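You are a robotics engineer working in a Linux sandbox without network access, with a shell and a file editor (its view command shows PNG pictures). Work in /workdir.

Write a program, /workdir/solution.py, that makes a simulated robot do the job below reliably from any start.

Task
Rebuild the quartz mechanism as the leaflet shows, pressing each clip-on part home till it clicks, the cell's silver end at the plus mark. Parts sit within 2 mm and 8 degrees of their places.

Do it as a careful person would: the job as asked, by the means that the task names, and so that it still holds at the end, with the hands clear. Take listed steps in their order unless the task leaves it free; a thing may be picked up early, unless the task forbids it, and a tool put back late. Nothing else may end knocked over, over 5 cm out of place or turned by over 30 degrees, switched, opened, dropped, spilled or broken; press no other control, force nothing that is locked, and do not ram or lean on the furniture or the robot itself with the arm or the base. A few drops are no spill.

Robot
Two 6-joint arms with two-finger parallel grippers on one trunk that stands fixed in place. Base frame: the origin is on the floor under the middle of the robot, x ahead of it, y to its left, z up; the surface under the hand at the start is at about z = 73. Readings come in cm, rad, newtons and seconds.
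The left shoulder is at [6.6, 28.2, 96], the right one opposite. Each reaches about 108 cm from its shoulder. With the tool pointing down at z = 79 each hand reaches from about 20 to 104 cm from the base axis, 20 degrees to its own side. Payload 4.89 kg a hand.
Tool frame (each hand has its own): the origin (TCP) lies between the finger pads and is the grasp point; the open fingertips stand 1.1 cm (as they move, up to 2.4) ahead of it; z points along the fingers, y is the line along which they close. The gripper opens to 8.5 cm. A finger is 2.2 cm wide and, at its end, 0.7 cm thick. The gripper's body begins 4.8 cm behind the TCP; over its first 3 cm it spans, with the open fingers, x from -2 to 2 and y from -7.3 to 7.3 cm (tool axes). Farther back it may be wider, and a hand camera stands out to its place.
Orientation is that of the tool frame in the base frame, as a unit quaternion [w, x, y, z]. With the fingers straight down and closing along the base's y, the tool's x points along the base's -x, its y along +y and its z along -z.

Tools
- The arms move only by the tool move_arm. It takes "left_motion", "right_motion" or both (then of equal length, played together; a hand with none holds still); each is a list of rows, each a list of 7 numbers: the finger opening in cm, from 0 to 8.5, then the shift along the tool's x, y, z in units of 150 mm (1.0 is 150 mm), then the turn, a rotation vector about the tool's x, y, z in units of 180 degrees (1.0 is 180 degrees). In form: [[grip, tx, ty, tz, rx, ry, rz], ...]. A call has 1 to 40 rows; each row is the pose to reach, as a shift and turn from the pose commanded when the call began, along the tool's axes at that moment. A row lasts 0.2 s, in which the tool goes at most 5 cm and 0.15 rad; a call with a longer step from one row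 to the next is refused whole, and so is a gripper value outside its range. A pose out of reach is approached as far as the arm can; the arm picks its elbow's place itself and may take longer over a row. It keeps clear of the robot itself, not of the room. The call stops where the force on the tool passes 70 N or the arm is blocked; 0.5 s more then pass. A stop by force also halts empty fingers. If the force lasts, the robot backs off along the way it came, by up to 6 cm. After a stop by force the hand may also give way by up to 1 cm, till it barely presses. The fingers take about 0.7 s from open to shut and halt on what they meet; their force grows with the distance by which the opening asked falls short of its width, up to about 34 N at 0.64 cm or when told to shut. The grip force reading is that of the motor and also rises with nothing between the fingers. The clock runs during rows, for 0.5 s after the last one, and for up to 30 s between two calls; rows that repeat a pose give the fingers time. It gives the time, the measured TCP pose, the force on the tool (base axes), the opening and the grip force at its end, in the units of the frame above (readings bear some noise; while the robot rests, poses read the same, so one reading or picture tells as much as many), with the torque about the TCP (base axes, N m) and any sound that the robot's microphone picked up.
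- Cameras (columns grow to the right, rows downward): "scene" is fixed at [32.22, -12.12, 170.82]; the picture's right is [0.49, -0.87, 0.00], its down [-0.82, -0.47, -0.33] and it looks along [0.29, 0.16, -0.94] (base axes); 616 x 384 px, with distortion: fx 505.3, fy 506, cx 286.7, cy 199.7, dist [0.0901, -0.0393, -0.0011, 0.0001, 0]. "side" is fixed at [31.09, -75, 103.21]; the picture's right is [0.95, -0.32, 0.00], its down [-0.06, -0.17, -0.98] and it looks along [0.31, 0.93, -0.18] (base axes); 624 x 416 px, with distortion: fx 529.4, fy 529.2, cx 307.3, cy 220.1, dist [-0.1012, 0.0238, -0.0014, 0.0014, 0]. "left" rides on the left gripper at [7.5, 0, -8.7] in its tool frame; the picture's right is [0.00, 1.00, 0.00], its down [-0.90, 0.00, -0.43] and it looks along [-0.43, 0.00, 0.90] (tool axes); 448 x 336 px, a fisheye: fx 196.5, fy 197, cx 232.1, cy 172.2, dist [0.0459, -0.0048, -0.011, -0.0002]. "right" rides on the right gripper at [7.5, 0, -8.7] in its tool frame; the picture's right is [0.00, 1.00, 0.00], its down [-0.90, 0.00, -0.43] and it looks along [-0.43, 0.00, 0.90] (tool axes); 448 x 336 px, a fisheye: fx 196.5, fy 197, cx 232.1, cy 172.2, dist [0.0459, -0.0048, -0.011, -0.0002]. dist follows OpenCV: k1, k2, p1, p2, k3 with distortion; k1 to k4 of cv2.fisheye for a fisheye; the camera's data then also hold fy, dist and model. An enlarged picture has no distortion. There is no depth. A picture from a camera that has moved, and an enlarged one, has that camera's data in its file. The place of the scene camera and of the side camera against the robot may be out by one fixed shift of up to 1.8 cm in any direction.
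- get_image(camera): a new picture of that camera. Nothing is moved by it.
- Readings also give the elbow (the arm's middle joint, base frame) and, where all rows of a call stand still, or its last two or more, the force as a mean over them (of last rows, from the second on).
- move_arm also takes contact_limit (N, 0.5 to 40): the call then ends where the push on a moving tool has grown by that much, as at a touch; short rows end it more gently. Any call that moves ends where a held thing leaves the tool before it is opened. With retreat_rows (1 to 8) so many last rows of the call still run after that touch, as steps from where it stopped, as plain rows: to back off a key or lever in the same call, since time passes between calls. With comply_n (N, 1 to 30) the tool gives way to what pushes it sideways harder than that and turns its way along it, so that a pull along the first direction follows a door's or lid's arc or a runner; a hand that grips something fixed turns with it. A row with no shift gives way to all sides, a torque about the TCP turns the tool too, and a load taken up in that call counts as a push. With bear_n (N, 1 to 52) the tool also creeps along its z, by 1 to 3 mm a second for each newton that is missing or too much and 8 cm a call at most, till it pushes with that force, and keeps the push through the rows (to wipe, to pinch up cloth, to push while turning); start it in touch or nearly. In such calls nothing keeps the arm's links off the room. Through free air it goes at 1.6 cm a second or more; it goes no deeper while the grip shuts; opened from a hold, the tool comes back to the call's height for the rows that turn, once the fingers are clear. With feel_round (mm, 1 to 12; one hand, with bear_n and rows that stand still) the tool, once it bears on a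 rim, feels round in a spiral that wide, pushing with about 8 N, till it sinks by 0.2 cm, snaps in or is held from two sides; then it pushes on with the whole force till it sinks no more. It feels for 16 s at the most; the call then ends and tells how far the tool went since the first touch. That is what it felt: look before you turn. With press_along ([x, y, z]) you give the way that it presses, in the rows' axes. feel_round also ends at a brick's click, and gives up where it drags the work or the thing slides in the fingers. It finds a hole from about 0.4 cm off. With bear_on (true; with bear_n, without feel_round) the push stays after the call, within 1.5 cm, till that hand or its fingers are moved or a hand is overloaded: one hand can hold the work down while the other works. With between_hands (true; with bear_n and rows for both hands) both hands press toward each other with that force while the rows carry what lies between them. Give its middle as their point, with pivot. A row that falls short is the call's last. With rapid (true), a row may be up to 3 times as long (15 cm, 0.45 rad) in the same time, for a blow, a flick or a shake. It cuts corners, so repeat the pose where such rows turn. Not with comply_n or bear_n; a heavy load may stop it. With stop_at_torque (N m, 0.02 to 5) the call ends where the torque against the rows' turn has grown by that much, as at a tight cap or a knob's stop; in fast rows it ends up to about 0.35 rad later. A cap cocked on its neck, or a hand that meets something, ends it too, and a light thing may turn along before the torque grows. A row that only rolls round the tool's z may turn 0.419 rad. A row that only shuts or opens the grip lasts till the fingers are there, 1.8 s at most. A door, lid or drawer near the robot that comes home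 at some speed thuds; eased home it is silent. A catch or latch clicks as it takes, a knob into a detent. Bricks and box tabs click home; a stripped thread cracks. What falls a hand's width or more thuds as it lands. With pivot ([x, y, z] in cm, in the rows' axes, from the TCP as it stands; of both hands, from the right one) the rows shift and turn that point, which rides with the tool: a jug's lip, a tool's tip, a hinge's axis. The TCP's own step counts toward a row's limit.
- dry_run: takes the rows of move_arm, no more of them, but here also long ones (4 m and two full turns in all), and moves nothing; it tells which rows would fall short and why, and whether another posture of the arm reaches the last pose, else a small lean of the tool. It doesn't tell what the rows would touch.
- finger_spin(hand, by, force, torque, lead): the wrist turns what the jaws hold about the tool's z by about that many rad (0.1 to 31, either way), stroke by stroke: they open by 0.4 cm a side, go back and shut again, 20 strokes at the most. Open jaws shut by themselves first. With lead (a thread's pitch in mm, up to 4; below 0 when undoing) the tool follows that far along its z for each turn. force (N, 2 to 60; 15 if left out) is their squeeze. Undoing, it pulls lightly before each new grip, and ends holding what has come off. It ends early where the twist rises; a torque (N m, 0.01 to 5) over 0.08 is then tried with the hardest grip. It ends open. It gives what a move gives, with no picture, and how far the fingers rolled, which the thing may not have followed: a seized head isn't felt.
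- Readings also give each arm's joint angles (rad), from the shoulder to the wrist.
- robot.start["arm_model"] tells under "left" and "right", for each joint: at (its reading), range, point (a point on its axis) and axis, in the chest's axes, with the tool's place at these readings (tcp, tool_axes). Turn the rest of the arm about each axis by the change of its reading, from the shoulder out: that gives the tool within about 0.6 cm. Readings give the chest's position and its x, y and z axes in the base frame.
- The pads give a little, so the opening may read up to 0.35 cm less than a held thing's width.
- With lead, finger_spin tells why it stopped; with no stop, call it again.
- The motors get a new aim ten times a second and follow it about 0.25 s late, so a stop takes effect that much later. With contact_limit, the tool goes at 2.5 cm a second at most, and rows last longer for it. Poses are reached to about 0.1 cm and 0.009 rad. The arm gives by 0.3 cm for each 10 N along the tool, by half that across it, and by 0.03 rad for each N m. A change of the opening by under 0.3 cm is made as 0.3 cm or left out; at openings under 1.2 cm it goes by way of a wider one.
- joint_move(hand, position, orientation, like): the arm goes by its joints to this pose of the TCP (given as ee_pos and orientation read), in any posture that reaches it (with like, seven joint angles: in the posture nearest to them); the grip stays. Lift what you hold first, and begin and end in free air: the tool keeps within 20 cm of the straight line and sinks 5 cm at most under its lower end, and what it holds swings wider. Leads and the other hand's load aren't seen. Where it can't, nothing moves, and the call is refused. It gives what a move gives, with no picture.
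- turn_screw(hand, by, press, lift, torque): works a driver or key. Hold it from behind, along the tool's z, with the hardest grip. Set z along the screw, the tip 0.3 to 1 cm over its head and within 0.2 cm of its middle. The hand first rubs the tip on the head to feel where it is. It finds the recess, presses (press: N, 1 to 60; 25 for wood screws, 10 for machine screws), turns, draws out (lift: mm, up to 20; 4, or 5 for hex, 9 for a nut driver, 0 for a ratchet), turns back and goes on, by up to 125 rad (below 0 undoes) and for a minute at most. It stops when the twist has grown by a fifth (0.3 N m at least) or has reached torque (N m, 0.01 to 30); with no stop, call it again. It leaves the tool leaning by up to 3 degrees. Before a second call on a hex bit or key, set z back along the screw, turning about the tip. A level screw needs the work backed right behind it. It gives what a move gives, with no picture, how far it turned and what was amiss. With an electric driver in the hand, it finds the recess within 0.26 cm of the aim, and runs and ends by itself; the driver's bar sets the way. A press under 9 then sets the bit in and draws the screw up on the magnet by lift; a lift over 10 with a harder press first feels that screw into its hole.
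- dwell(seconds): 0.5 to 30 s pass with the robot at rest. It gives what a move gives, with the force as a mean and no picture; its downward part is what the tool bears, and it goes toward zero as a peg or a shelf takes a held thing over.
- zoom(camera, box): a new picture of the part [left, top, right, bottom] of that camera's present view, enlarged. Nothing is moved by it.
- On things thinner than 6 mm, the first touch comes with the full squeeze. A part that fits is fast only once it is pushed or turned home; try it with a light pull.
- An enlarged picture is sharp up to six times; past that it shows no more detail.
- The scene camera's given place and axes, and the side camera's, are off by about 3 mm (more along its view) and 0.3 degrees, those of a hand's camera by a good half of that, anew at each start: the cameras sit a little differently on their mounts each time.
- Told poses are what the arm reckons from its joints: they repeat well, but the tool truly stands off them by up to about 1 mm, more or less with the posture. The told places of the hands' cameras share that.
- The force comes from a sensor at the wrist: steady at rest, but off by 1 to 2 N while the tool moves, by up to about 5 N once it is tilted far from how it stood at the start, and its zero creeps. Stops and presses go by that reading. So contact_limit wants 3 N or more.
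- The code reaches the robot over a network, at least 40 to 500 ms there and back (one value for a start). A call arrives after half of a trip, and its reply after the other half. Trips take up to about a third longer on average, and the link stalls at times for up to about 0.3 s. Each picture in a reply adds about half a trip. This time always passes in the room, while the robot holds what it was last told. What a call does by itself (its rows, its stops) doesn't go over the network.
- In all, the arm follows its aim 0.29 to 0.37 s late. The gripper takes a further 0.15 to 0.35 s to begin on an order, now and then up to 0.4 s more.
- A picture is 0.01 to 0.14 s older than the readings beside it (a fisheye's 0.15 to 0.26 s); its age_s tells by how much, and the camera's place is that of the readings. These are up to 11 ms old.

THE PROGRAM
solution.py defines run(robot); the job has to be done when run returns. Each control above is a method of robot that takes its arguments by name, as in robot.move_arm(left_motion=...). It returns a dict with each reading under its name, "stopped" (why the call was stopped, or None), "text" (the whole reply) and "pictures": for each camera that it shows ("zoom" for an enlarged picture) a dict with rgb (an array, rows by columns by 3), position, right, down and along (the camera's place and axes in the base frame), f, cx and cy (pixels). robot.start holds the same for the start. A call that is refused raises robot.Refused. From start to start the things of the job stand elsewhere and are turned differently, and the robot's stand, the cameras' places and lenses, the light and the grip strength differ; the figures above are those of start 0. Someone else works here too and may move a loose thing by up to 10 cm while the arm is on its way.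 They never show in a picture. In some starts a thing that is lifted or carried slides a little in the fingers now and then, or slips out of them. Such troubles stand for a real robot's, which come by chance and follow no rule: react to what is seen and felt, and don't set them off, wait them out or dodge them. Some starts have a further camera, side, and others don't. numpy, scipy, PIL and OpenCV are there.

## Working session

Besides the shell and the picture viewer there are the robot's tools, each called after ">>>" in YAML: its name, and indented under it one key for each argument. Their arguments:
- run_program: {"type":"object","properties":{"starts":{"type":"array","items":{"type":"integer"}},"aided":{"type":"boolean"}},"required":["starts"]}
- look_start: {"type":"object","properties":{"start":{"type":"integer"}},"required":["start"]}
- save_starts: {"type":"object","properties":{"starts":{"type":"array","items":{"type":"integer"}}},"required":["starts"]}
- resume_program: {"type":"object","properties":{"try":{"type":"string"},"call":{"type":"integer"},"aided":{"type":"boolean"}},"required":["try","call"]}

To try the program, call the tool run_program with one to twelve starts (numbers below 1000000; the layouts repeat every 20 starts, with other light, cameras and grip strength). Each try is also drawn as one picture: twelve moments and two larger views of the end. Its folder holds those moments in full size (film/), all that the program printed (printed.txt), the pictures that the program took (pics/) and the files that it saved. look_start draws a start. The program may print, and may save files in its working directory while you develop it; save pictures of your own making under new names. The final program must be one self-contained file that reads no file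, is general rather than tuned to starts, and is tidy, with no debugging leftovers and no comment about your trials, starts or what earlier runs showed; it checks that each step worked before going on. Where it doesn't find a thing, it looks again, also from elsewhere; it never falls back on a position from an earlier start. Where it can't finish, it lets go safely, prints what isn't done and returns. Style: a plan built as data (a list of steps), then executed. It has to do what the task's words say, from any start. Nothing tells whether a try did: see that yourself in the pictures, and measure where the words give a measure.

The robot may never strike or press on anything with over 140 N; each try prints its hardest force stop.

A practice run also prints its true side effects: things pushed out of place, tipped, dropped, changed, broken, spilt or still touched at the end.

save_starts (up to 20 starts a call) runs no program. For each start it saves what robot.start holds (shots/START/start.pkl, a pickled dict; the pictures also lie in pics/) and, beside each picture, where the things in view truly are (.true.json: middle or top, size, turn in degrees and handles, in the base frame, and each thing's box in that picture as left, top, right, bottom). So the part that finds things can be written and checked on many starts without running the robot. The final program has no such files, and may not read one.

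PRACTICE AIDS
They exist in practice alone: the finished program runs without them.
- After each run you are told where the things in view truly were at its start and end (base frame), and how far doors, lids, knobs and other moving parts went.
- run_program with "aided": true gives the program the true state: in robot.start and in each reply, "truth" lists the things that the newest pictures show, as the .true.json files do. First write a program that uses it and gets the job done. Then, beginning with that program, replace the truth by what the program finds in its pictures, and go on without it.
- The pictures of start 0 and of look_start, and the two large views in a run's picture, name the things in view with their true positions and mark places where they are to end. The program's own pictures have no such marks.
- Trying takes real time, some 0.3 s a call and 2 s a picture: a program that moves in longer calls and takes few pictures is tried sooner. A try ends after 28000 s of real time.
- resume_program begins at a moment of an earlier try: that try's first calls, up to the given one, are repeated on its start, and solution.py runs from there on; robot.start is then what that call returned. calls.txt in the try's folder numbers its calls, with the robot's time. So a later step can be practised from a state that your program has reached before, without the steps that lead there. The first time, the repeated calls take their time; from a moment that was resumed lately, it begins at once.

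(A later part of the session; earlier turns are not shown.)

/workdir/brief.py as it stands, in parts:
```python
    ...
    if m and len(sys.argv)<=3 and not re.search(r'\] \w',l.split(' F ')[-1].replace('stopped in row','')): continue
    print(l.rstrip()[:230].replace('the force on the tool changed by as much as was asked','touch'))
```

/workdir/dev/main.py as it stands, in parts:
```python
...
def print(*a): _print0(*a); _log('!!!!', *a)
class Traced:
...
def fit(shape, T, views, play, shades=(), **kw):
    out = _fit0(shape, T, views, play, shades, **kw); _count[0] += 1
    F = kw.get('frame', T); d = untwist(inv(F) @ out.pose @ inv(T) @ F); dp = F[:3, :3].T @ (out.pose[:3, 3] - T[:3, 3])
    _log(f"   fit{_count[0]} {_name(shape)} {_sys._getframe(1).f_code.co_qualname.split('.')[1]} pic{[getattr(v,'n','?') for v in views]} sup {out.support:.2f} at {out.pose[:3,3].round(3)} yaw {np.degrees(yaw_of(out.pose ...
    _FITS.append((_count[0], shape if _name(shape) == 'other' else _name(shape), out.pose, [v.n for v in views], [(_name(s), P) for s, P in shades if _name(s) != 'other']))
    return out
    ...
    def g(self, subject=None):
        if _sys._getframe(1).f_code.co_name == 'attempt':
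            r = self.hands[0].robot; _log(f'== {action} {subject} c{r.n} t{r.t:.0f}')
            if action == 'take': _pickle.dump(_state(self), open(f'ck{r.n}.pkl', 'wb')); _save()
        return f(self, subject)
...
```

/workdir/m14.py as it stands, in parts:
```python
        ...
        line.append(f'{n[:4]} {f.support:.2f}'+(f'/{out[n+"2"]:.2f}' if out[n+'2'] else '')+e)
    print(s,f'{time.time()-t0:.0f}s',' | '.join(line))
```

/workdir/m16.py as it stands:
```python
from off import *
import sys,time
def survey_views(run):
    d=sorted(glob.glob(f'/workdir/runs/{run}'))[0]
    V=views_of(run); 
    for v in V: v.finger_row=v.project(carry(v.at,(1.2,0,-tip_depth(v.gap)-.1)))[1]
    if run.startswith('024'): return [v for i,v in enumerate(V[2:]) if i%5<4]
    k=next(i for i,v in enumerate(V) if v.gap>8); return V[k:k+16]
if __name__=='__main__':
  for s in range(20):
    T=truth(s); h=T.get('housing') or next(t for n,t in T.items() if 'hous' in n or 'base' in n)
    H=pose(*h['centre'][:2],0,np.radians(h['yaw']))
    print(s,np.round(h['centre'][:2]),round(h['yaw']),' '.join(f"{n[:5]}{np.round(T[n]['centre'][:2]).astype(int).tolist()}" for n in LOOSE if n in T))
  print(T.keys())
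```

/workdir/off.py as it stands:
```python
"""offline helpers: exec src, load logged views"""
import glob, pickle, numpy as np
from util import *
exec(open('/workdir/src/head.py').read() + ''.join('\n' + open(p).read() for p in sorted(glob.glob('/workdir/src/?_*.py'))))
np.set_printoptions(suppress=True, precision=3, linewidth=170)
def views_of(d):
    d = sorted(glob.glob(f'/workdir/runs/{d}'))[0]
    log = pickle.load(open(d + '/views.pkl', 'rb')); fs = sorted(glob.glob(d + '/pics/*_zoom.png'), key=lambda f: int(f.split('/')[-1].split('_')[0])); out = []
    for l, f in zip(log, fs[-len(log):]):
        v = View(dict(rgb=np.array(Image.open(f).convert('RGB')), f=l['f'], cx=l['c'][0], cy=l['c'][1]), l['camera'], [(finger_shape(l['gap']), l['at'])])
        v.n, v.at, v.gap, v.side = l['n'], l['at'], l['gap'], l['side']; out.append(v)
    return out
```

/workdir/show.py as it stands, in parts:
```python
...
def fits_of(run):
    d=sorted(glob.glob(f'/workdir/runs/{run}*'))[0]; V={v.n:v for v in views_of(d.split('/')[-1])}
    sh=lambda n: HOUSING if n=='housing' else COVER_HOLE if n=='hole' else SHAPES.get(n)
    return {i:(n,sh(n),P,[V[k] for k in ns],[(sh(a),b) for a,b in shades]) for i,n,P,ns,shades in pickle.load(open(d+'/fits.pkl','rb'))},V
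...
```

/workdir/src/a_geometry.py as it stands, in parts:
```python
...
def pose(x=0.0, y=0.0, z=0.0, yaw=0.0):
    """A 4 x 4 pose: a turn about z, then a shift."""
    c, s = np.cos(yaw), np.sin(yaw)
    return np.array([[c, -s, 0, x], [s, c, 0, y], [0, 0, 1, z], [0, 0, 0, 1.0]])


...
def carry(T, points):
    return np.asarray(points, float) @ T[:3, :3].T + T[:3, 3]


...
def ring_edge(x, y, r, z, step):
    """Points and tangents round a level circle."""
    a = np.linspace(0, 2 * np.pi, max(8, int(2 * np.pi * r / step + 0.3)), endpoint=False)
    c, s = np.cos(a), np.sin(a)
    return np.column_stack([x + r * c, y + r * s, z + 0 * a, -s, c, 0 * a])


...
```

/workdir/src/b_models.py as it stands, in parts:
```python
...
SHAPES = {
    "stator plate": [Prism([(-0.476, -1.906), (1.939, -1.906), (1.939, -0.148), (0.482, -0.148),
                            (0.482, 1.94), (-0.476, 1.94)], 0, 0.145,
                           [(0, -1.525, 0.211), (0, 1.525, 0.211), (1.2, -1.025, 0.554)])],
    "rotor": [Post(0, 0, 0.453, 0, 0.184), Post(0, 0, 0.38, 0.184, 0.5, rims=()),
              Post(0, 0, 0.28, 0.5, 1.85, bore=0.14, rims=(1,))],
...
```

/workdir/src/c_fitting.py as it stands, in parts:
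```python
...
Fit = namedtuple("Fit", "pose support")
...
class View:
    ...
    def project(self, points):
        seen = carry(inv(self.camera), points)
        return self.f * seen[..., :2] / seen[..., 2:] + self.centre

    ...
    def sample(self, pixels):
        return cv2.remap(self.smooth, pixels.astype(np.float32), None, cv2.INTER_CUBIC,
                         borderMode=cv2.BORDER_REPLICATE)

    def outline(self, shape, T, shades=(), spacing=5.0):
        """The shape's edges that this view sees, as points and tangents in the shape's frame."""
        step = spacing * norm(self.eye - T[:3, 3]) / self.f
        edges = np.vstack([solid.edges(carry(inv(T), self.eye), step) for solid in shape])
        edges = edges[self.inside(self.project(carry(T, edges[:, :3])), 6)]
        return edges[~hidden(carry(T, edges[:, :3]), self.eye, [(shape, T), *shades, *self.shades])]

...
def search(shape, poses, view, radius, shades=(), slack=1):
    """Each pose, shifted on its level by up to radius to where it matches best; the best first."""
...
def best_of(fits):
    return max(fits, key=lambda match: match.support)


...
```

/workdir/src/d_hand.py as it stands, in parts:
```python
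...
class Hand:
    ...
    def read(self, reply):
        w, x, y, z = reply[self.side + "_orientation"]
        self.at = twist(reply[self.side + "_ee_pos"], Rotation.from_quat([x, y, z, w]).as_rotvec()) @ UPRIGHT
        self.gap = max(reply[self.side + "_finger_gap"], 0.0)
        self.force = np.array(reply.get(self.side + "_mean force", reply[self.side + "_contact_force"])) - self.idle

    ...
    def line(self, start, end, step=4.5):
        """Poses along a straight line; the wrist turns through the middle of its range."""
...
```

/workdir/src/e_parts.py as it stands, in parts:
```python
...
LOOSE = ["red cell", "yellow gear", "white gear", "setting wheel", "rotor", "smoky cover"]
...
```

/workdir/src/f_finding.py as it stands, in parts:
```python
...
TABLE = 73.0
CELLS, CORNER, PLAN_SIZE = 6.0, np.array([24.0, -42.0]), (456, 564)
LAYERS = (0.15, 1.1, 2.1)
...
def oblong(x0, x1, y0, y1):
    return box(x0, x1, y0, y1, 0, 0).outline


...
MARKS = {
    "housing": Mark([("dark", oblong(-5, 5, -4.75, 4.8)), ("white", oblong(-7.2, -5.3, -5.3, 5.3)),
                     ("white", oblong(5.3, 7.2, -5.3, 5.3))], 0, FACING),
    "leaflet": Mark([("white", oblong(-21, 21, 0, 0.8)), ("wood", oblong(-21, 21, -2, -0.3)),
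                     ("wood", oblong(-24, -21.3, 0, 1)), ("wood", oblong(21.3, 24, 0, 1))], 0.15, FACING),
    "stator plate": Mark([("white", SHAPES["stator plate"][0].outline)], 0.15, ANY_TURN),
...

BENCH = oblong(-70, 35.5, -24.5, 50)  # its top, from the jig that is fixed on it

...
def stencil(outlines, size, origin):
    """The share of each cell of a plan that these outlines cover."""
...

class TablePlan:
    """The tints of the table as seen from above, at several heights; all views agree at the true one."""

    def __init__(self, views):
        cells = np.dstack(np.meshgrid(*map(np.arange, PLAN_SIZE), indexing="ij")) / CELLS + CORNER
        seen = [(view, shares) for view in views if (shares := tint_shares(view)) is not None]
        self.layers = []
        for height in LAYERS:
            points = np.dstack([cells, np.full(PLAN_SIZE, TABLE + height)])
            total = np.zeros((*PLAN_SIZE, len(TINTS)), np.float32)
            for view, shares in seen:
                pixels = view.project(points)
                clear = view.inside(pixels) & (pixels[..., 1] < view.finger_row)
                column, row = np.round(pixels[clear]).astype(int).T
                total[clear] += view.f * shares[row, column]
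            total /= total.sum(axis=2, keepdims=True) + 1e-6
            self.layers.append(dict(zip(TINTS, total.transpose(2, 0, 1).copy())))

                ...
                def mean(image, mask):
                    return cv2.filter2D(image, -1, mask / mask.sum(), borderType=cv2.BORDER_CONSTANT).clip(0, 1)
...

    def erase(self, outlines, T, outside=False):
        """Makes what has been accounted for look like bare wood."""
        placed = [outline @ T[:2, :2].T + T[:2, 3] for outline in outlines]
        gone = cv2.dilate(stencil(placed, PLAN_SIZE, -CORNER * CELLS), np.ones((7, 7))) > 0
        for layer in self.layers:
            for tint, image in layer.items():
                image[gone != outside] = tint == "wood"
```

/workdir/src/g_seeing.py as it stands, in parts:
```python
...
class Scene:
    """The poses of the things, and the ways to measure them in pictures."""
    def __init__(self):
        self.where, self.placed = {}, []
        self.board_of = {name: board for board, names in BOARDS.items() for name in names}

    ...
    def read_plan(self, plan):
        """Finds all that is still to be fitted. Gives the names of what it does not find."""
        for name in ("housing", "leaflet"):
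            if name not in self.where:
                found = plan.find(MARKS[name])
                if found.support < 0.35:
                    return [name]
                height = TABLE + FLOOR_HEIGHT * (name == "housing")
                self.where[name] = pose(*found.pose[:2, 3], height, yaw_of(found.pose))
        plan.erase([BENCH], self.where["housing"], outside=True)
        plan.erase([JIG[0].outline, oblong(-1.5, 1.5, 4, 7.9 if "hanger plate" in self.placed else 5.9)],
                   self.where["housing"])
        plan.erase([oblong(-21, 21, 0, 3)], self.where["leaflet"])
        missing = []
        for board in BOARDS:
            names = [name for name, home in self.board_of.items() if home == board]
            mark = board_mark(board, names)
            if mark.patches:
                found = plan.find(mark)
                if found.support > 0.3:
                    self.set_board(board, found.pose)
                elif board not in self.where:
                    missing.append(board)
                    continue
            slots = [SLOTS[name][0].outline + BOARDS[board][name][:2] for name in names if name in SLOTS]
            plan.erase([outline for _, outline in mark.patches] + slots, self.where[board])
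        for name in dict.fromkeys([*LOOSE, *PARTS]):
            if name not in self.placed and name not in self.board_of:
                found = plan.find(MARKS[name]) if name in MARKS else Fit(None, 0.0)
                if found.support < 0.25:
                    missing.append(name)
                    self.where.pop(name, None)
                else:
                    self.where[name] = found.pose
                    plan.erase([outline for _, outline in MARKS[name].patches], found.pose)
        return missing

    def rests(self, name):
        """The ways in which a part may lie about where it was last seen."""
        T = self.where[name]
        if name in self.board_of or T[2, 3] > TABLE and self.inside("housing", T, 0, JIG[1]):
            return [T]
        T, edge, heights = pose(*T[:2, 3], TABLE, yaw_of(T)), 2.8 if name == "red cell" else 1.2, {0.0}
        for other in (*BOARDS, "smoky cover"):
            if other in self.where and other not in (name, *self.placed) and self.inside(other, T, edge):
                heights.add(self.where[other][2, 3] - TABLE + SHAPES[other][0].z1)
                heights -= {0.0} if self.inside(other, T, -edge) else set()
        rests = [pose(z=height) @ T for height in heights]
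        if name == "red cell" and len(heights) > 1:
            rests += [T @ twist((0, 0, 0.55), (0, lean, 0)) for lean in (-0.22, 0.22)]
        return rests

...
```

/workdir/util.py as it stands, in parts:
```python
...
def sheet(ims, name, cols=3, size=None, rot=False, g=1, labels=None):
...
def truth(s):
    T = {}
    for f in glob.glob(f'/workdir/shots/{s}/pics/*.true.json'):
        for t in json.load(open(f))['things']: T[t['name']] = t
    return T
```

View /workdir/v/a.png

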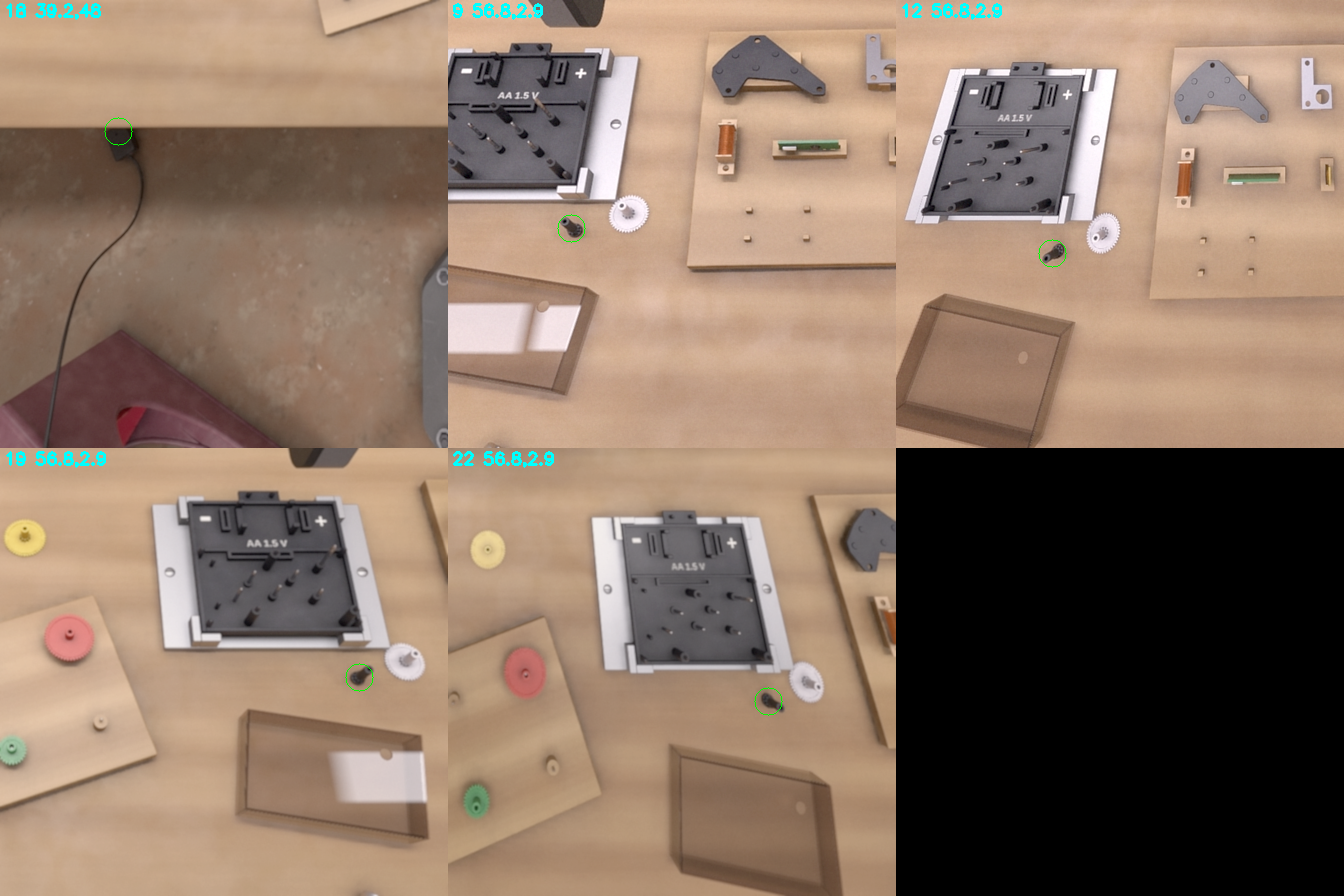

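```bash
cd /workdir && python3 - <<'EOF'
import re
p='src/f_finding.py'; s=open(p).read()
old=s[s.index("    def erase(self"):]
new='''    def region(self, outlines, T):
        return stencil([outline @ T[:2, :2].T + T[:2, 3] for outline in outlines], PLAN_SIZE, -CORNER * CELLS)

    def keep_to(self, outline, T):
        """Forgets all that lies outside an outline."""
        inside = self.region([outline], T)
        for layer in self.layers:
            for image in layer.values():
                image *= inside

    def erase(self, outlines, T):
        """Makes what has been accounted for look like bare wood."""
        gone = cv2.dilate(self.region(outlines, T), np.ones((7, 7))) > 0
        for layer in self.layers:
            for tint, image in layer.items():
                image[gone] = tint == "wood"
'''
s=s.replace(old,new).replace("BENCH = oblong(-70, 35.5, -24.5, 50)","BENCH = oblong(-70, 35, -24, 50)")
open(p,'w').write(s)
p='src/g_seeing.py'; s=open(p).read()
s=s.replace('plan.erase([BENCH], self.where["housing"], outside=True)','plan.keep_to(BENCH, self.where["housing"])')
open(p,'w').write(s)
EOF
cat > m18.py <<'EOF'
from m16 import *
import copy
for run in sys.argv[1:]:
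    s=int(run.split('start')[1])%20; V=survey_views(run); T=truth(s); plan=TablePlan(V); sc=Scene(); line=[]
    f0=TablePlan.find
    def edge(name,P):
        sc_=[]
        for v in V:
            px=v.project(carry(P,(0,0,.5)))
            if v.inside(px,15) and px[1]<v.finger_row-10:
                st=search(SHAPES[name],[P],v,.7)[0]
                sc_.append(fit(SHAPES[name],st.pose,[v],[.3,.3,.05,0,0,.1],reaches=(3,2,2)).support)
        return np.mean(sc_) if sc_ else -1
    def find(self,mark):
        f=f0(self,mark); name=next((k for k,v in MARKS.items() if v is mark),None)
        if name in LOOSE:
            c=copy.deepcopy(self); c.erase([o for _,o in mark.patches],f.pose); g=f0(c,mark)
            e=lambda f: norm(f.pose[:2,3]-T[name]['centre'][:2])
            line.append(f'{name[:4]} {f.support:.2f} e{e(f):.1f} E{edge(name,f.pose):.2f} / {g.support:.2f}{g.pose[:2,3].round().astype(int).tolist() if g.support>.25 else ""} E{edge(name,g.pose):.2f}')
        return f
    TablePlan.find=find; m=sc.read_plan(plan); TablePlan.find=f0
    print(run,m,' | '.join(line),flush=True)
EOF
(python3 m18.py 026_start0 026_start1 026_start2 026_start3 026_start4 025_start5 > /tmp/a.txt &
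python3 m18.py 026_start6 026_start7 026_start8 026_start9 026_start10 > /tmp/b.txt; wait); cat /tmp/a.txt /tmp/b.txt
```

```text
026_start0 [] red  0.63 e0.0 E0.67 / 0.24 E0.20 | yell 0.83 e0.1 E0.50 / 0.12 E0.18 | whit 0.77 e0.2 E0.69 / 0.49[50, 2] E0.17 | sett 0.78 e0.2 E0.74 / 0.34[81, 2] E0.50 | roto 0.55 e0.1 E0.82 / 0.41[81, 1] E0.39 | smok 0.58 e0.2 E0.56 / 0.21 E0.25
026_start1 [] red  0.67 e0.2 E0.77 / 0.23 E0.30 | yell 0.94 e0.3 E0.75 / 0.08 E0.43 | whit 0.92 e0.2 E0.76 / 0.51[47, 38] E0.22 | sett 0.81 e0.2 E0.81 / 0.34[34, -2] E0.32 | roto 0.71 e0.1 E0.84 / 0.35[83, 16] E0.46 | smok 0.74 e0.5 E0.51 / 0.31[43, -20] E0.07
026_start2 [] red  0.75 e0.1 E0.73 / 0.22 E0.26 | yell 0.96 e0.1 E0.70 / 0.09 E0.43 | whit 0.96 e0.2 E0.68 / 0.47[78, 24] E0.18 | sett 0.71 e0.1 E0.78 / 0.36[93, -4] E0.37 | roto 0.73 e0.3 E0.76 / 0.44[78, -1] E0.30 | smok 0.77 e0.0 E0.68 / 0.50[86, -9] E0.33
026_start3 [] red  0.77 e0.6 E0.69 / 0.25[85, 5] E0.22 | yell 0.88 e0.0 E0.87 / 0.12 E0.50 | whit 0.92 e0.2 E0.72 / 0.50[50, -9] E0.16 | sett 0.76 e0.0 E0.80 / 0.35[53, 21] E0.41 | roto 0.80 e0.1 E0.88 / 0.43[88, -12] E0.49 | smok 0.67 e0.2 E0.67 / 0.16 E0.09
026_start4 [] red  0.82 e0.3 E0.60 / 0.26[80, -3] E0.30 | yell 0.86 e0.0 E0.69 / 0.12 E0.26 | whit 0.98 e0.1 E0.79 / 0.45[82, -8] E0.18 | sett 0.69 e0.1 E0.83 / 0.34[62, 9] E0.27 | roto 0.62 e0.1 E0.81 / 0.37[80, -5] E0.38 | smok 0.72 e0.1 E0.92 / 0.22 E0.06
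025_start5 [] red  0.65 e0.2 E0.85 / 0.26[90, 5] E0.29 | yell 0.61 e0.2 E0.58 / 0.02 E0.28 | whit 0.90 e0.1 E0.65 / 0.51[90, 26] E0.31 | sett 0.73 e0.2 E0.84 / 0.43[90, 24] E0.43 | roto 0.91 e0.5 E0.80 / 0.64[90, 24] E0.45 | smok 0.68 e0.1 E0.92 / 0.15 E0.17
026_start6 [] red  0.63 e0.2 E0.59 / 0.26[83, -18] E0.30 | yell 0.82 e0.3 E0.49 / 0.13 E0.08 | whit 0.93 e0.1 E0.57 / 0.52[83, 18] E0.22 | sett 0.78 e0.3 E0.76 / 0.40[83, -8] E0.44 | roto 0.60 e0.3 E0.83 / 0.47[83, -8] E0.42 | smok 0.68 e0.2 E0.45 / 0.18 E0.06
026_start7 [] red  0.63 e0.4 E0.55 / 0.23 E0.25 | yell 0.97 e0.0 E0.54 / 0.05 E0.51 | whit 0.97 e0.1 E0.59 / 0.49[92, -14] E0.19 | sett 0.83 e0.3 E0.75 / 0.36[93, -2] E0.44 | roto 0.53 e27.3 E0.44 / 0.49[66, 0] E0.81 | smok 0.63 e0.1 E0.67 / 0.14 E0.06
026_start8 [] red  0.78 e0.3 E0.56 / 0.30[81, 20] E0.25 | yell 0.92 e0.2 E0.56 / 0.12 E0.57 | whit 0.92 e0.1 E0.72 / 0.44[83, 40] E0.28 | sett 0.73 e0.4 E0.72 / 0.44[82, -1] E0.20 | roto 0.53 e0.1 E0.85 / 0.51[81, -1] E0.32 | smok 0.59 e0.2 E0.89 / 0.18 E0.08
026_start9 [] red  0.78 e0.3 E0.68 / 0.27[75, 10] E0.25 | yell 0.95 e0.2 E0.60 / 0.08 E0.15 | whit 0.96 e0.1 E0.70 / 0.44[80, 41] E0.25 | sett 0.78 e0.1 E0.78 / 0.39[74, -1] E0.30 | roto 0.65 e0.1 E0.77 / 0.48[74, -1] E0.27 | smok 0.75 e0.3 E0.97 / 0.18 E0.05
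026_start10 [] red  0.85 e0.1 E0.80 / 0.31[87, -6] E0.28 | yell 0.97 e0.0 E0.64 / 0.01 E0.09 | whit 0.89 e0.1 E0.77 / 0.50[89, 12] E0.24 | sett 0.77 e0.3 E0.75 / 0.39[88, -14] E0.43 | roto 0.90 e0.3 E0.88 / 0.51[88, -14] E0.49 | smok 0.68 e0.1 E0.71 / 0.14 E0.04
```

```bash
cd /workdir && python3 - <<'EOF'
p='src/f_finding.py'; s=open(p).read()
old=s[s.index("    def find(self"):s.index("    def region(self")]
new='''    def scores(self, mark, turn):
        """How well the mark, turned so, fits at each place: (the height of its foot, scores) for each layer."""
        half = int(max(norm(outline, axis=1).max() for _, outline in mark.patches) * CELLS) + 8
        tints = [tint for tint, _ in mark.patches]
        masks = [stencil([outline @ pose(yaw=turn)[:2, :2].T], (2 * half + 1,) * 2, half)
                 for _, outline in mark.patches]
        near, far = (cv2.dilate(sum(masks), cv2.getStructuringElement(cv2.MORPH_ELLIPSE, (k, k))) > 0
                     for k in (3, 11))
        for height, layer in zip(LAYERS, self.layers):
            if height > mark.height - 0.5:
                score = np.mean([np.sqrt(mean_under(layer[tint], mask)) for tint, mask in zip(tints, masks)], 0) ** 2
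                if "wood" not in tints:
                    ground = layer["wood"] + layer["smoke"] * ("smoke" not in tints)
                    score *= mean_under(ground, np.float32(far & ~near))
                yield TABLE + max(round(height - mark.height), 0), score

    def find(self, mark, count=1):
        """The poses at which the mark fits best, each with a score from 0 to 1."""
        best, stance = np.zeros(PLAN_SIZE, np.float32), np.zeros((*PLAN_SIZE, 2))
        for turn in np.radians(mark.turns):
            for foot, score in self.scores(mark, turn):
                stance[score > best], best = (foot, turn), np.maximum(best, score)
        found = []
        for _ in range(count):
            cell = np.unravel_index(best.argmax(), PLAN_SIZE)
            found.append(Fit(pose(*(np.array(cell) / CELLS + CORNER), *stance[cell]), float(best[cell])))
            cv2.circle(best, (int(cell[1]), int(cell[0])), int(2 * CELLS), 0, -1)
        return found

    def likeness(self, shape, T):
        """How well the views bear out the edges of a shape that stands about there."""
        supports = []
        for view in self.views:
            pixel = view.project(carry(T, (0, 0, 0.5)))
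            if view.inside(pixel, 15) and pixel[1] < view.finger_row - 10:
                start = search(shape, [T], view, 0.7)[0].pose
                supports.append(fit(shape, start, [view], [0.3, 0.3, 0.05, 0, 0, 0.1], reaches=(3, 2, 2)).support)
        return np.mean(supports or [0.4])

'''
s=s.replace(old,new)
s=s.replace('''class TablePlan:''','''def mean_under(image, mask):
    return cv2.filter2D(image, -1, mask / mask.sum(), borderType=cv2.BORDER_CONSTANT).clip(0, 1)


class TablePlan:''')
s=s.replace("        self.layers = []\n","        self.views, self.layers = views, []\n")
open(p,'w').write(s)
p='src/g_seeing.py'; s=open(p).read()
s=s.replace("found = plan.find(MARKS[name])\n                if found.support < 0.35","found = plan.find(MARKS[name])[0]\n                if found.support < 0.35")
s=s.replace("found = plan.find(mark)\n","found = plan.find(mark)[0]\n")
s=s.replace("plan.erase([oblong(-21, 21, 0, 3)]","plan.erase([oblong(-21, 21, 0, 30)]")
s=s.replace('''                found = plan.find(MARKS[name]) if name in MARKS else Fit(None, 0.0)
                if found.support < 0.25:
''','''                found = self.likeliest(name, plan)
                if found.support < 0.12:
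''')
s=s.replace('''    def rests(self''','''    def likeliest(self, name, plan):
        """Where a loose part matches best by tint and by outline; places tried in vain count less."""
        found = [Fit(None, 0.0)]
        for T, score in plan.find(MARKS[name], 4) if name in MARKS else []:
            if score > 0.2:
                in_vain = sum(other == name and norm(at - T[:2, 3]) < 1.5 for other, at in self.in_vain)
                found.append(Fit(T, score * plan.likeness(SHAPES[name], T) * 0.6 ** in_vain))
        return best_of(found)

    def rests(self''')
s=s.replace("self.where, self.placed = {}, []","self.where, self.placed, self.in_vain = {}, [], []")
open(p,'w').write(s)
EOF
cat > m18.py <<'EOF'
from m16 import *
for run in sys.argv[1:]:
    s=int(run.split('start')[1])%20; V=survey_views(run); T=truth(s); plan=TablePlan(V); sc=Scene(); line=[]
    l0=Scene.likeliest
    def lk(self,name,plan):
        c=sorted([(sc_*plan.likeness(SHAPES[name],P),P) for P,sc_ in plan.find(MARKS[name],4) if sc_>.2]+[(0,np.eye(4))]*2,key=lambda a:-a[0])
        line.append(f'{name[:4]} {c[0][0]:.2f} e{norm(c[0][1][:2,3]-T[name]["centre"][:2]):.1f} / {c[1][0]:.2f}{c[1][1][:2,3].round().astype(int).tolist() if c[1][0]>.15 else ""}')
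        return Fit(c[0][1],c[0][0])
    t0=time.time(); Scene.likeliest=lk; m=sc.read_plan(plan); Scene.likeliest=l0
    print(run,f'{time.time()-t0:.0f}s',m,' | '.join(line),flush=True)
EOF
(python3 m18.py 026_start0 026_start1 026_start2 026_start3 026_start4 025_start5 > /tmp/a.txt &
python3 m18.py 026_start6 026_start7 026_start8 026_start9 026_start10 > /tmp/b.txt; wait); cat /tmp/a.txt /tmp/b.txt
```

```text
026_start0 19s [] red  0.43 e0.0 / 0.09 | yell 0.42 e0.1 / 0.10 | whit 0.53 e0.2 / 0.10 | sett 0.58 e0.2 / 0.08 | roto 0.45 e0.1 / 0.16[88, 33] | smok 0.32 e0.2 / 0.18[49, 9]
026_start1 19s [] red  0.52 e0.2 / 0.08 | yell 0.70 e0.3 / 0.03 | whit 0.70 e0.2 / 0.11 | sett 0.66 e0.2 / 0.11 | roto 0.60 e0.1 / 0.17[30, -18] | smok 0.38 e0.5 / 0.13
026_start2 19s [] red  0.55 e0.1 / 0.07 | yell 0.67 e0.1 / 0.04 | whit 0.66 e0.2 / 0.08 | sett 0.55 e0.1 / 0.09 | roto 0.55 e0.3 / 0.13 | smok 0.52 e0.0 / 0.26[34, 0]
026_start3 19s [] red  0.53 e0.6 / 0.09 | yell 0.76 e0.0 / 0.13 | whit 0.67 e0.2 / 0.08 | sett 0.61 e0.0 / 0.14 | roto 0.71 e0.1 / 0.00 | smok 0.45 e0.2 / 0.18[50, -11]
026_start4 19s [] red  0.49 e0.3 / 0.11 | yell 0.59 e0.0 / 0.07 | whit 0.78 e0.1 / 0.14 | sett 0.57 e0.1 / 0.17[88, 36] | roto 0.51 e0.1 / 0.23[92, 36] | smok 0.66 e0.1 / 0.35[40, 19]
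025_start5 19s [] red  0.55 e0.2 / 0.00 | yell 0.35 e0.2 / 0.00 | whit 0.58 e0.1 / 0.08 | sett 0.62 e0.2 / 0.06 | roto 0.73 e0.5 / 0.06 | smok 0.62 e0.1 / 0.31[60, 11]
026_start6 20s [] red  0.37 e0.2 / 0.09 | yell 0.40 e0.3 / 0.07 | whit 0.52 e0.1 / 0.12 | sett 0.59 e0.3 / 0.05 | roto 0.50 e0.3 / 0.00 | smok 0.31 e0.2 / 0.20[54, 20]
026_start7 19s [] red  0.34 e0.4 / 0.06 | yell 0.52 e0.0 / 0.19[82, 15] | whit 0.57 e0.1 / 0.04 | sett 0.62 e0.3 / 0.05 | roto 0.39 e0.1 / 0.00 | smok 0.42 e0.1 / 0.10
026_start8 20s [] red  0.43 e0.3 / 0.06 | yell 0.52 e0.2 / 0.03 | whit 0.67 e0.1 / 0.15 | sett 0.52 e0.4 / 0.11 | roto 0.45 e0.1 / 0.19[92, 42] | smok 0.53 e0.2 / 0.23[46, -20]
026_start9 19s [] red  0.53 e0.3 / 0.07 | yell 0.57 e0.2 / 0.10 | whit 0.67 e0.1 / 0.14 | sett 0.61 e0.1 / 0.06 | roto 0.51 e0.1 / 0.18[88, 41] | smok 0.73 e0.3 / 0.23[38, 18]
026_start10 19s [] red  0.68 e0.1 / 0.08 | yell 0.62 e0.0 / 0.06 | whit 0.69 e0.1 / 0.13 | sett 0.58 e0.3 / 0.09 | roto 0.79 e0.3 / 0.09 | smok 0.48 e0.1 / 0.25[52, -17]
```

```bash
cd /workdir && cat > m19.py <<'EOF'
from show import *
from m16 import survey_views
def hole_contrast(view,T):
    rings=np.array([[ring_edge(2.89,1.46,r,2.05,r*2*np.pi/16)[:,:3] for r in radii] for radii in ((0.08,0.14,0.2),(0.39,0.45,0.51))])
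    out=[]
    for dx in (-.08,0,.08):
      for dy in (-.08,0,.08):
        px=view.project(carry(T,rings+(dx,dy,0)))
        inner,outer=(np.log(view.sample(p).mean(axis=0)+4) for p in px)
        out.append(np.percentile(norm(inner-outer,axis=1),30))
    return max(out)
for run in ['025_start5','026_start3','026_start6']:
    F,V=fits_of(run)
    for i,(n,s,P,vs,sh) in F.items():
        if n=='hole': print(run,i,round(hole_contrast(vs[0],P),3))
for run in ['026_start%d'%s for s in (0,1,2,4,7,8,9,10)]:
    t=truth(int(run[9:]))['smoky cover']; T0=pose(*t['centre'][:2],t['foot_top_z'][0],np.radians(t['yaw'])); line=[]
    for v in survey_views(run):
        px=v.project(carry(T0,[(3,1.5,2),(-3,-1.5,2)]))
        if v.inside(px,15).all() and (px[:,1]<v.finger_row-10).all():
            P=fit(SHAPES['smoky cover'],search(SHAPES['smoky cover'],[T0],v,.5)[0].pose,[v],[.3,.3,.05,0,0,.05],reaches=(3,2,2)).pose
            line.append(f'{hole_contrast(v,P):.2f}/{hole_contrast(v,P@pose(yaw=np.pi)):.2f}')
    print(run,*line)
EOF
python3 m19.py
```

```text
025_start5 152 0.296
025_start5 153 0.052
026_start3 147 0.261
026_start3 148 0.024
026_start6 158 0.263
026_start6 159 0.05
026_start0 0.38/0.06 0.46/0.01 0.35/0.04
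026_start1 0.38/0.02
026_start2 0.31/0.04 0.31/0.03
026_start4 0.28/0.01
026_start7 0.41/0.04 0.32/0.01 0.38/0.06 0.33/0.03
026_start8 0.34/0.02 0.35/0.03
026_start9 0.27/0.03
026_start10 0.37/0.04 0.30/0.04
```

```bash
cd /workdir && python3 sm.py 026_start3 -v | grep -i -E "probes [0-9]|circuit|silver|gold"; python3 sm.py 026_start6 -v | grep -i -E "probes [0-9]|circuit|silver|gold"; python3 sm.py 025_start5 -v | grep -i -E "probes [0-9]|circuit|silver|gold"; python3 sm.py 026_start10 -v | grep -i -E "probes [0-9]|circuit|silver|gold"; awk '/== take silver/,/== take gold/' runs/026_start3/log.txt | cut -c1-200 | sed 's/the force on the tool changed by as much as was asked/touch/'
```

```text
026_start3 probes 1111111111121111
  c116 circuit  r see0.98 held[0.93, 0.95] ch0.02/0.01 H[0.74] probes1 press_h6 seat0.99 
  c258 silver c r see0.75 held[0.43, 0.46] ch0.02/0.04 H[0.72] probes1 press_h24 seat0.84 heard: pop
  c283 gold con r see0.93 held[0.65, 0.75] ch0.05/0.01 H[0.75] probes2 press_h13 seat0.86 
026_start6 probes 10112111111111111
  c223 circuit  l see0.93 held[0.83, 0.78] ch0.06/0.17 H[0.7] probes2 insert4 seat0.92 
  c366 silver c r see0.90 held[0.53, 0.68] ch0.02/0.04 H[0.75] probes1 press_h13 seat0.78 
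  c388 gold con r see0.84 held[0.65, 0.74] ch0.03/0.01 H[0.75] probes1 press_h15 seat0.76 
025_start5 probes 1111111111111111
  c90 circuit  l see0.95 held[0.95, 0.99] ch0.04/0.01 H[0.71] probes1 press_h6 seat0.99 
  c230 silver c r see0.56 held[0.55, 0.61] ch0.09/0.01 H[0.74] probes1 press_h12 seat0.72 
  c253 gold con r see0.90 held[0.64, 0.67] ch0.07/0.02 H[0.73] probes1 press_h13 seat0.73 
026_start10 probes 1116111111110000
  c88 circuit  r see0.96 held[0.84, 0.88] ch0.01/0.01 H[0.74] probes6  seatNone insert (circuit card): the circuit card does not go in
  c113 circuit  r see0.00 held[0.67] ch0.01/0.00 H[0.73] probes1 insert4 seat0.99 
  c244 silver c r see0.87 held[0.31, 0.33] ch0.33/0.46 H[0.77] probes1  seatNone press_home (silver contact): the silver contact did not click
  c277 silver c ? see0.46 held[] ch0.00/0.00 H[] probes0  seatNone take (silver contact): the fingers missed the silver contact
  c285 silver c ? see0.53 held[] ch0.00/0.00 H[] probes0  seatNone take (silver contact): the fingers missed the silver contact
  c293 silver c ? see0.45 held[] ch0.00/0.00 H[] probes0  seatNone take (silver contact): the fingers missed the silver contact
  c301 silver c ? see0.49 held[] ch0.00/0.00 H[] probes0  seatNone take (silver contact): not found: silver contact | Not fitted: silver contact, gold contact, smoky cover, hanger plate, s
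== take silver contact c258 t393
 c259 t396 r n11 g3.00  -> [64.71, -23.19, 80.64] gap 2.94 F [0.43, 0.21, 0.69] 
   fit120 other measure_in_slot pic[260] sup 0.42 at [ 64.522 -23.097  73.998] yaw -100.3 d [ 0.01 -0.01 -0.  ] r [ 0.  -0.   0.3]
   fit121 other measure_in_slot pic[260] sup 0.47 at [ 64.514 -23.11   74.012] yaw -100.4 d [ 0.01 -0.01  0.01] r [0.  0.  0.3]
   fit122 other measure_in_slot pic[260] sup 0.63 at [ 64.515 -23.11   74.009] yaw -100.2 d [ 0.01 -0.01  0.01] r [0.  0.  0.4]
   fit123 other measure_in_slot pic[260] sup 0.75 at [ 64.52  -23.119  74.009] yaw -100.2 d [0.01 0.01 0.  ] r [-0.  -0.2 -0. ]
 c261 t398 r n1 g1.13  -> [64.81, -23.26, 80.65] gap 1.15 F [0.1, 0.4, 0.8] 
 c262 t399 r n3 g1.13  -> [64.82, -23.24, 79.1] gap 1.15 F [-0.02, 0.49, 0.89] 
 c263 t400 r n3 g1.13 con4.0 -> [64.84, -23.16, 77.79] gap 1.15 F [0.3, 0.5, 1.0] 
 c264 t402 r n2 g0.00  -> [64.85, -23.17, 77.79] gap 0.13 F [0.15, 0.37, 1.3] 
 c265 t404 r n6 g0.00  -> [64.79, -23.16, 80.35] gap 0.13 F [0.02, 0.47, 0.76] 
   fit124 silver contact measure_held pic[266] sup 0.43 at [ 64.473 -22.993  76.575] yaw -100.4 d [0.   0.02 0.  ] r [-0.1 -0.1 -0.1]
   fit125 silver contact measure_held pic[266] sup 0.37 at [ 63.714 -22.906  76.704] yaw -101.5 d [-0.02  0.02  0.02] r [ 0.  -0.1 -0.1]
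   fit126 silver contact measure_held pic[266] sup 0.40 at [ 63.837 -22.927  76.423] yaw -101.3 d [-0.09  0.02 -0.01] r [-0.1  1.9 -0.2]
   HELD silver contact [ 0.342 -0.108 -3.775] change [0.001 0.024 0.   ] tilt [-0.1  5. ]
== insert silver contact c266 t404
   HOME [67.727  5.624 78.24 ]
 c267 t407 r n12 g0.00  -> [67.65, 5.65, 79.25] gap 0.13 F [0.58, 0.94, 0.33] 
   fit127 silver contact measure_held pic[269] sup 0.46 at [67.335  5.439 75.479] yaw -90.1 d [-0.   -0.02  0.  ] r [-0.7 -0.  -0.1]
   fit128 silver contact measure_held pic[269] sup 0.70 at [67.373  5.419 75.513] yaw -90.7 d [-0.06  0.   -0.07] r [ 0.   3.9 -0.1]
   fit129 silver contact measure_held pic[269] sup 0.69 at [67.41   5.417 75.483] yaw -90.5 d [-0.02  0.   -0.04] r [ 0.   0.9 -0.1]
   HELD silver contact [ 0.299 -0.106 -3.741] change [-0.042  0.002  0.034] tilt [-8.1  4.9]
   fit130 housing measure_housing pic[268, 269] sup 0.72 at [64.019  2.704 74.459] yaw -90.4 d [-0.03  0.02 -0.01] r [-0.  -0.  -0.4]
   HOME [67.16   5.588 78.2  ]
 c270 t409 r n3 g0.00  -> [67.17, 5.63, 78.93] gap 0.13 F [1.06, 1.04, 0.67] 
 c271 t411 r n7 g0.00  -> [67.13, 5.6, 78.39] gap 0.13 F [-0.3, 0.7, 5.3] 
 c272 t412 r n2 g0.00  -> [67.13, 5.61, 78.39] gap 0.13 F [-0.5, 0.6, 5.7] 
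== press_held silver contact c272 t412
 c273 t414 r n3 g0.00  -> [67.14, 5.64, 78.38] gap 0.13 F [-1.23, 0.21, 8.62] 
 c274 t415 r n3 g0.00  -> [67.15, 5.62, 78.33] gap 0.13 F [-0.91, 0.72, 13.56] 
 c275 t416 r n3 g0.00  -> [67.14, 5.65, 78.32] gap 0.13 F [-1.73, 0.61, 18.07] 
 c276 t418 r n3 g0.00  -> [67.14, 5.68, 78.32] gap 0.13 F [-0.72, 0.38, 21.78] 
 c277 t419 r n3 g0.00  -> [67.14, 5.67, 78.16] gap 0.16 F [0.2, -0.32, 24.34] 
 c278 t420 r n3 g0.00  -> [67.11, 5.63, 77.57] gap 0.19 F [1.38, 0.26, 16.72] heard: snap
 c279 t421 r n2 g0.00  -> [67.12, 5.65, 77.6] gap 0.19 F [0.6, 1.9, 2.2] 
== release silver contact c279 t421
 c280 t423 r n2 g0.65  -> [67.1, 5.64, 77.6] gap 0.64 F [0.74, 2.35, 1.49] 
 c281 t424 r n4 g0.65  -> [67.09, 5.68, 80.53] gap 0.64 F [0.2, 0.7, -0.3] heard: pop
== press_home silver contact c281 t424
== inspect silver contact c281 t424
 c282 t427 r n5 g8.50  -> [67.06, 5.67, 80.56] gap 8.51 F [0.26, 0.86, 0.12] 
   fit131 silver contact is_seated pic[283] sup 0.84 at [67.458  5.387 74.47 ] yaw -92.8 d [ 0.   -0.01 -0.  ] r [ 0.  -0.1 -2.3]
== take gold contact c283 t427
```

```bash
cd /workdir && cat > m20.py <<'EOF'
from show import *
import re
def held_views(run,name):
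    """(view, prior held) list"""
    F,V=fits_of(run); out=[]; seen=set()
    for l in open(glob.glob(f'/workdir/runs/{run}')[0]+'/log.txt'):
        m=re.match(r'\s+fit(\d+) (.*?) measure_held pic\[(\d+)\]',l)
        if m and m[2]==name and m[3] not in seen: seen.add(m[3]); out.append((V[int(m[3])],F[int(m[1])][2]))
    return out
if __name__=='__main__':
  ims=[];lab=[]
  for run in sys.argv[2:]:
    for v,P in held_views(run,sys.argv[1])[:2]:
        c=v.project(carry(P,(0,0,.9))).round().astype(int); im=(255*(v.rgb/255.)**.7).astype(np.uint8)
        im=np.pad(im,((150,150),(150,150),(0,0)))[c[1]+20:c[1]+280,c[0]+20:c[0]+280]
        ims.append(im[::-1,::-1]); lab.append(f'{run[9:]}:{v.n}')
  sheet(ims,'a',4,390,labels=lab)
EOF
python3 m20.py "silver contact" 026_start3 026_start6 026_start10 025_start5
```

```text
(no output)
```

View /workdir/v/a.png

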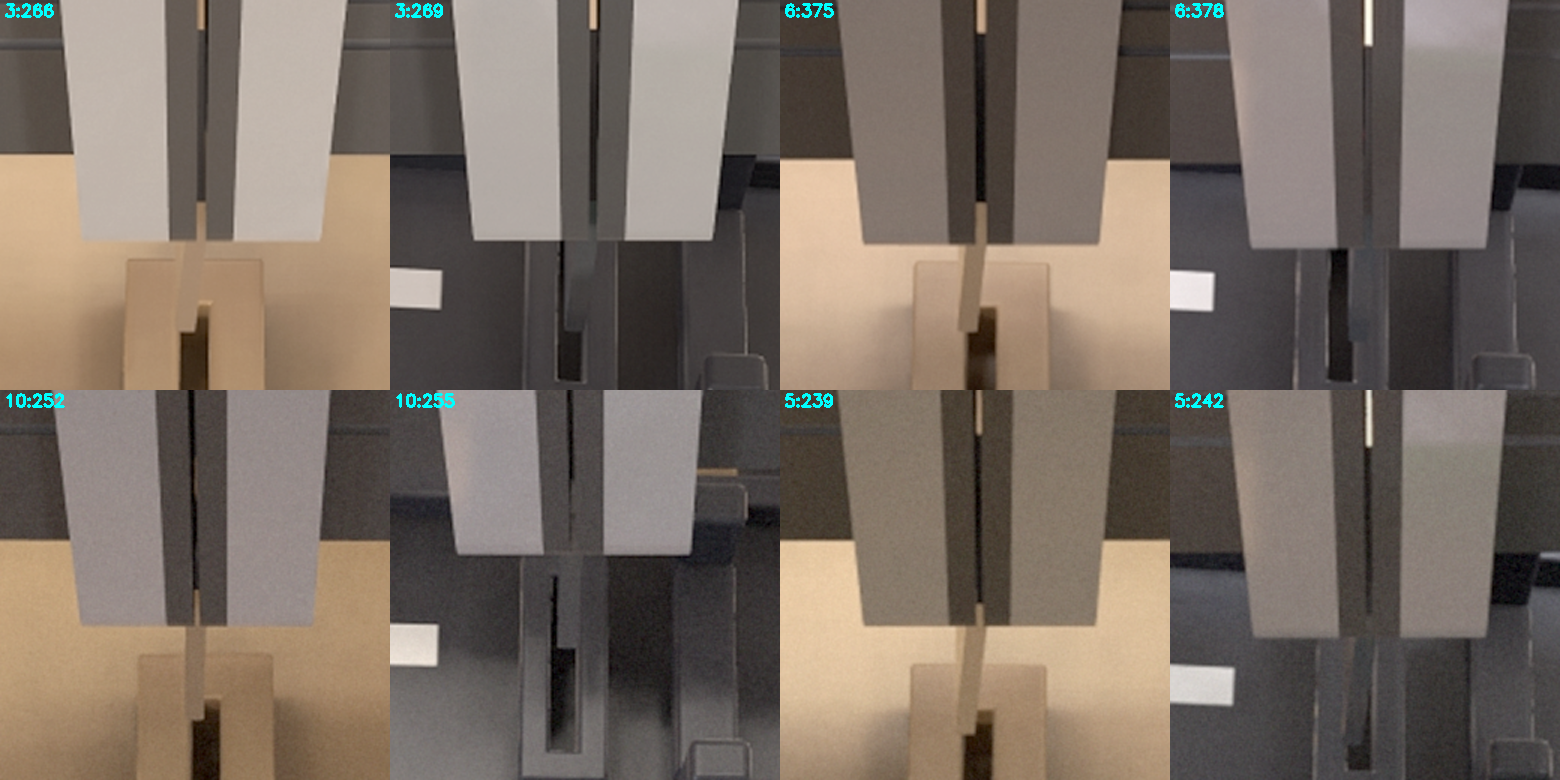

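```bash
cd /workdir && for r in 026_start0 026_start1 026_start2 026_start8 026_start9; do echo $r; awk '/== take stator/,/== take rotor/' runs/$r/log.txt | grep -E "HELD|HOME|n7 g0.00|n2 g0.00|is_seated|!!!" | cut -c1-150 | sed 's/the force on the tool changed by as much as was asked/touch/' | tail -7; done; grep -h "^== press_home" -A1 runs/02[56]*/log.txt | grep -c "^ c"
```

```text
026_start0
   HELD stator plate [ 0.661  0.032 -2.608] change [0.037 0.032 0.001] tilt [ 9.6 -0. ]
   HOME [63.696 11.705 76.932]
   HELD stator plate [ 0.655  0.031 -2.609] change [-0.006 -0.001 -0.001] tilt [ 9.6 -0. ]
   HOME [63.616 11.681 76.966]
 c45 t93 r n7 g0.00  -> [63.62, 11.69, 77.44] gap 0.99 F [1.3, 0.7, 2.3] 
 c46 t95 r n2 g0.00  -> [63.62, 11.69, 77.47] gap 0.99 F [1.8, 1.1, 1.1] 
   fit18 stator plate is_seated pic[50] sup 0.71 at [62.541 11.595 74.479] yaw -89.2 d [-0.01 -0.02  0.01] r [-0.   0.   0.6]
026_start1
   HELD stator plate [ 0.499  0.04  -2.835] change [-0.157  0.04  -0.199] tilt [14.4  0.1]
   HOME [53.758  6.633 77.092]
   HELD stator plate [ 0.523  0.038 -2.842] change [ 0.024 -0.002 -0.006] tilt [14.7  0.1]
   HOME [53.758  6.729 77.107]
 c47 t75 r n7 g0.00  -> [53.78, 6.72, 77.51] gap 0.99 F [-1.0, -0.2, 3.0] 
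 c48 t76 r n2 g0.00  -> [53.78, 6.68, 77.59] gap 0.99 F [-1.1, 0.0, 0.3] 
   fit18 stator plate is_seated pic[52] sup 0.75 at [52.492  6.69  74.471] yaw -90.1 d [ 0. -0.  0.] r [ 0.   0.  -0.2]
026_start2
   HELD stator plate [ 0.685 -0.019 -2.577] change [ 0.035 -0.019 -0.008] tilt [ 9.9 -0. ]
   HOME [53.625  6.62  76.892]
   HELD stator plate [ 0.692 -0.019 -2.572] change [ 0.007 -0.001  0.005] tilt [ 9.5 -0. ]
   HOME [53.621  6.595 76.833]
 c47 t77 r n7 g0.00  -> [53.6, 6.61, 77.29] gap 0.99 F [0.0, -0.2, 3.2] 
 c48 t78 r n2 g0.00  -> [53.6, 6.61, 77.4] gap 0.99 F [-0.1, 0.2, 1.2] 
   fit18 stator plate is_seated pic[52] sup 0.73 at [52.458  6.645 74.471] yaw -89.2 d [-0.01 -0.01  0.  ] r [-0.1  0.   0.8]
026_start8
   HELD stator plate [ 0.692 -0.02  -2.641] change [ 0.022 -0.02   0.002] tilt [ 9.8 -0. ]
   HOME [63.71  11.611 76.955]
   HELD stator plate [ 0.691 -0.017 -2.637] change [-0.002  0.003  0.004] tilt [ 9.4 -0. ]
   HOME [63.646 11.618 76.879]
 c45 t80 r n7 g0.00  -> [63.69, 11.6, 77.32] gap 0.99 F [-0.2, -1.4, 2.6] 
 c46 t81 r n2 g0.00  -> [63.66, 11.61, 77.38] gap 0.99 F [-0.2, -0.6, -0.1] 
   fit18 stator plate is_seated pic[50] sup 0.66 at [62.552 11.567 74.459] yaw -89.4 d [ 0.01 -0.   -0.01] r [0.1 0.  0.6]
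026_start9
   HELD stator plate [ 0.698 -0.018 -2.607] change [ 0.008 -0.018 -0.002] tilt [ 9.8 -0. ]
   HOME [53.698 16.596 76.919]
   HELD stator plate [ 0.699 -0.025 -2.602] change [ 0.001 -0.007  0.004] tilt [9.9 0. ]
   HOME [53.688 16.557 76.921]
 c44 t72 l n7 g0.00  -> [53.73, 16.54, 77.39] gap 0.99 F [-0.4, -0.3, 2.9] 
 c45 t73 l n2 g0.00  -> [53.72, 16.55, 77.46] gap 0.99 F [0.8, -0.4, 0.4] 
   fit18 stator plate is_seated pic[49] sup 0.65 at [52.618 16.53  74.467] yaw -89.5 d [ 0.01 -0.02 -0.  ] r [-0.1 -0.   0.5]
1
```

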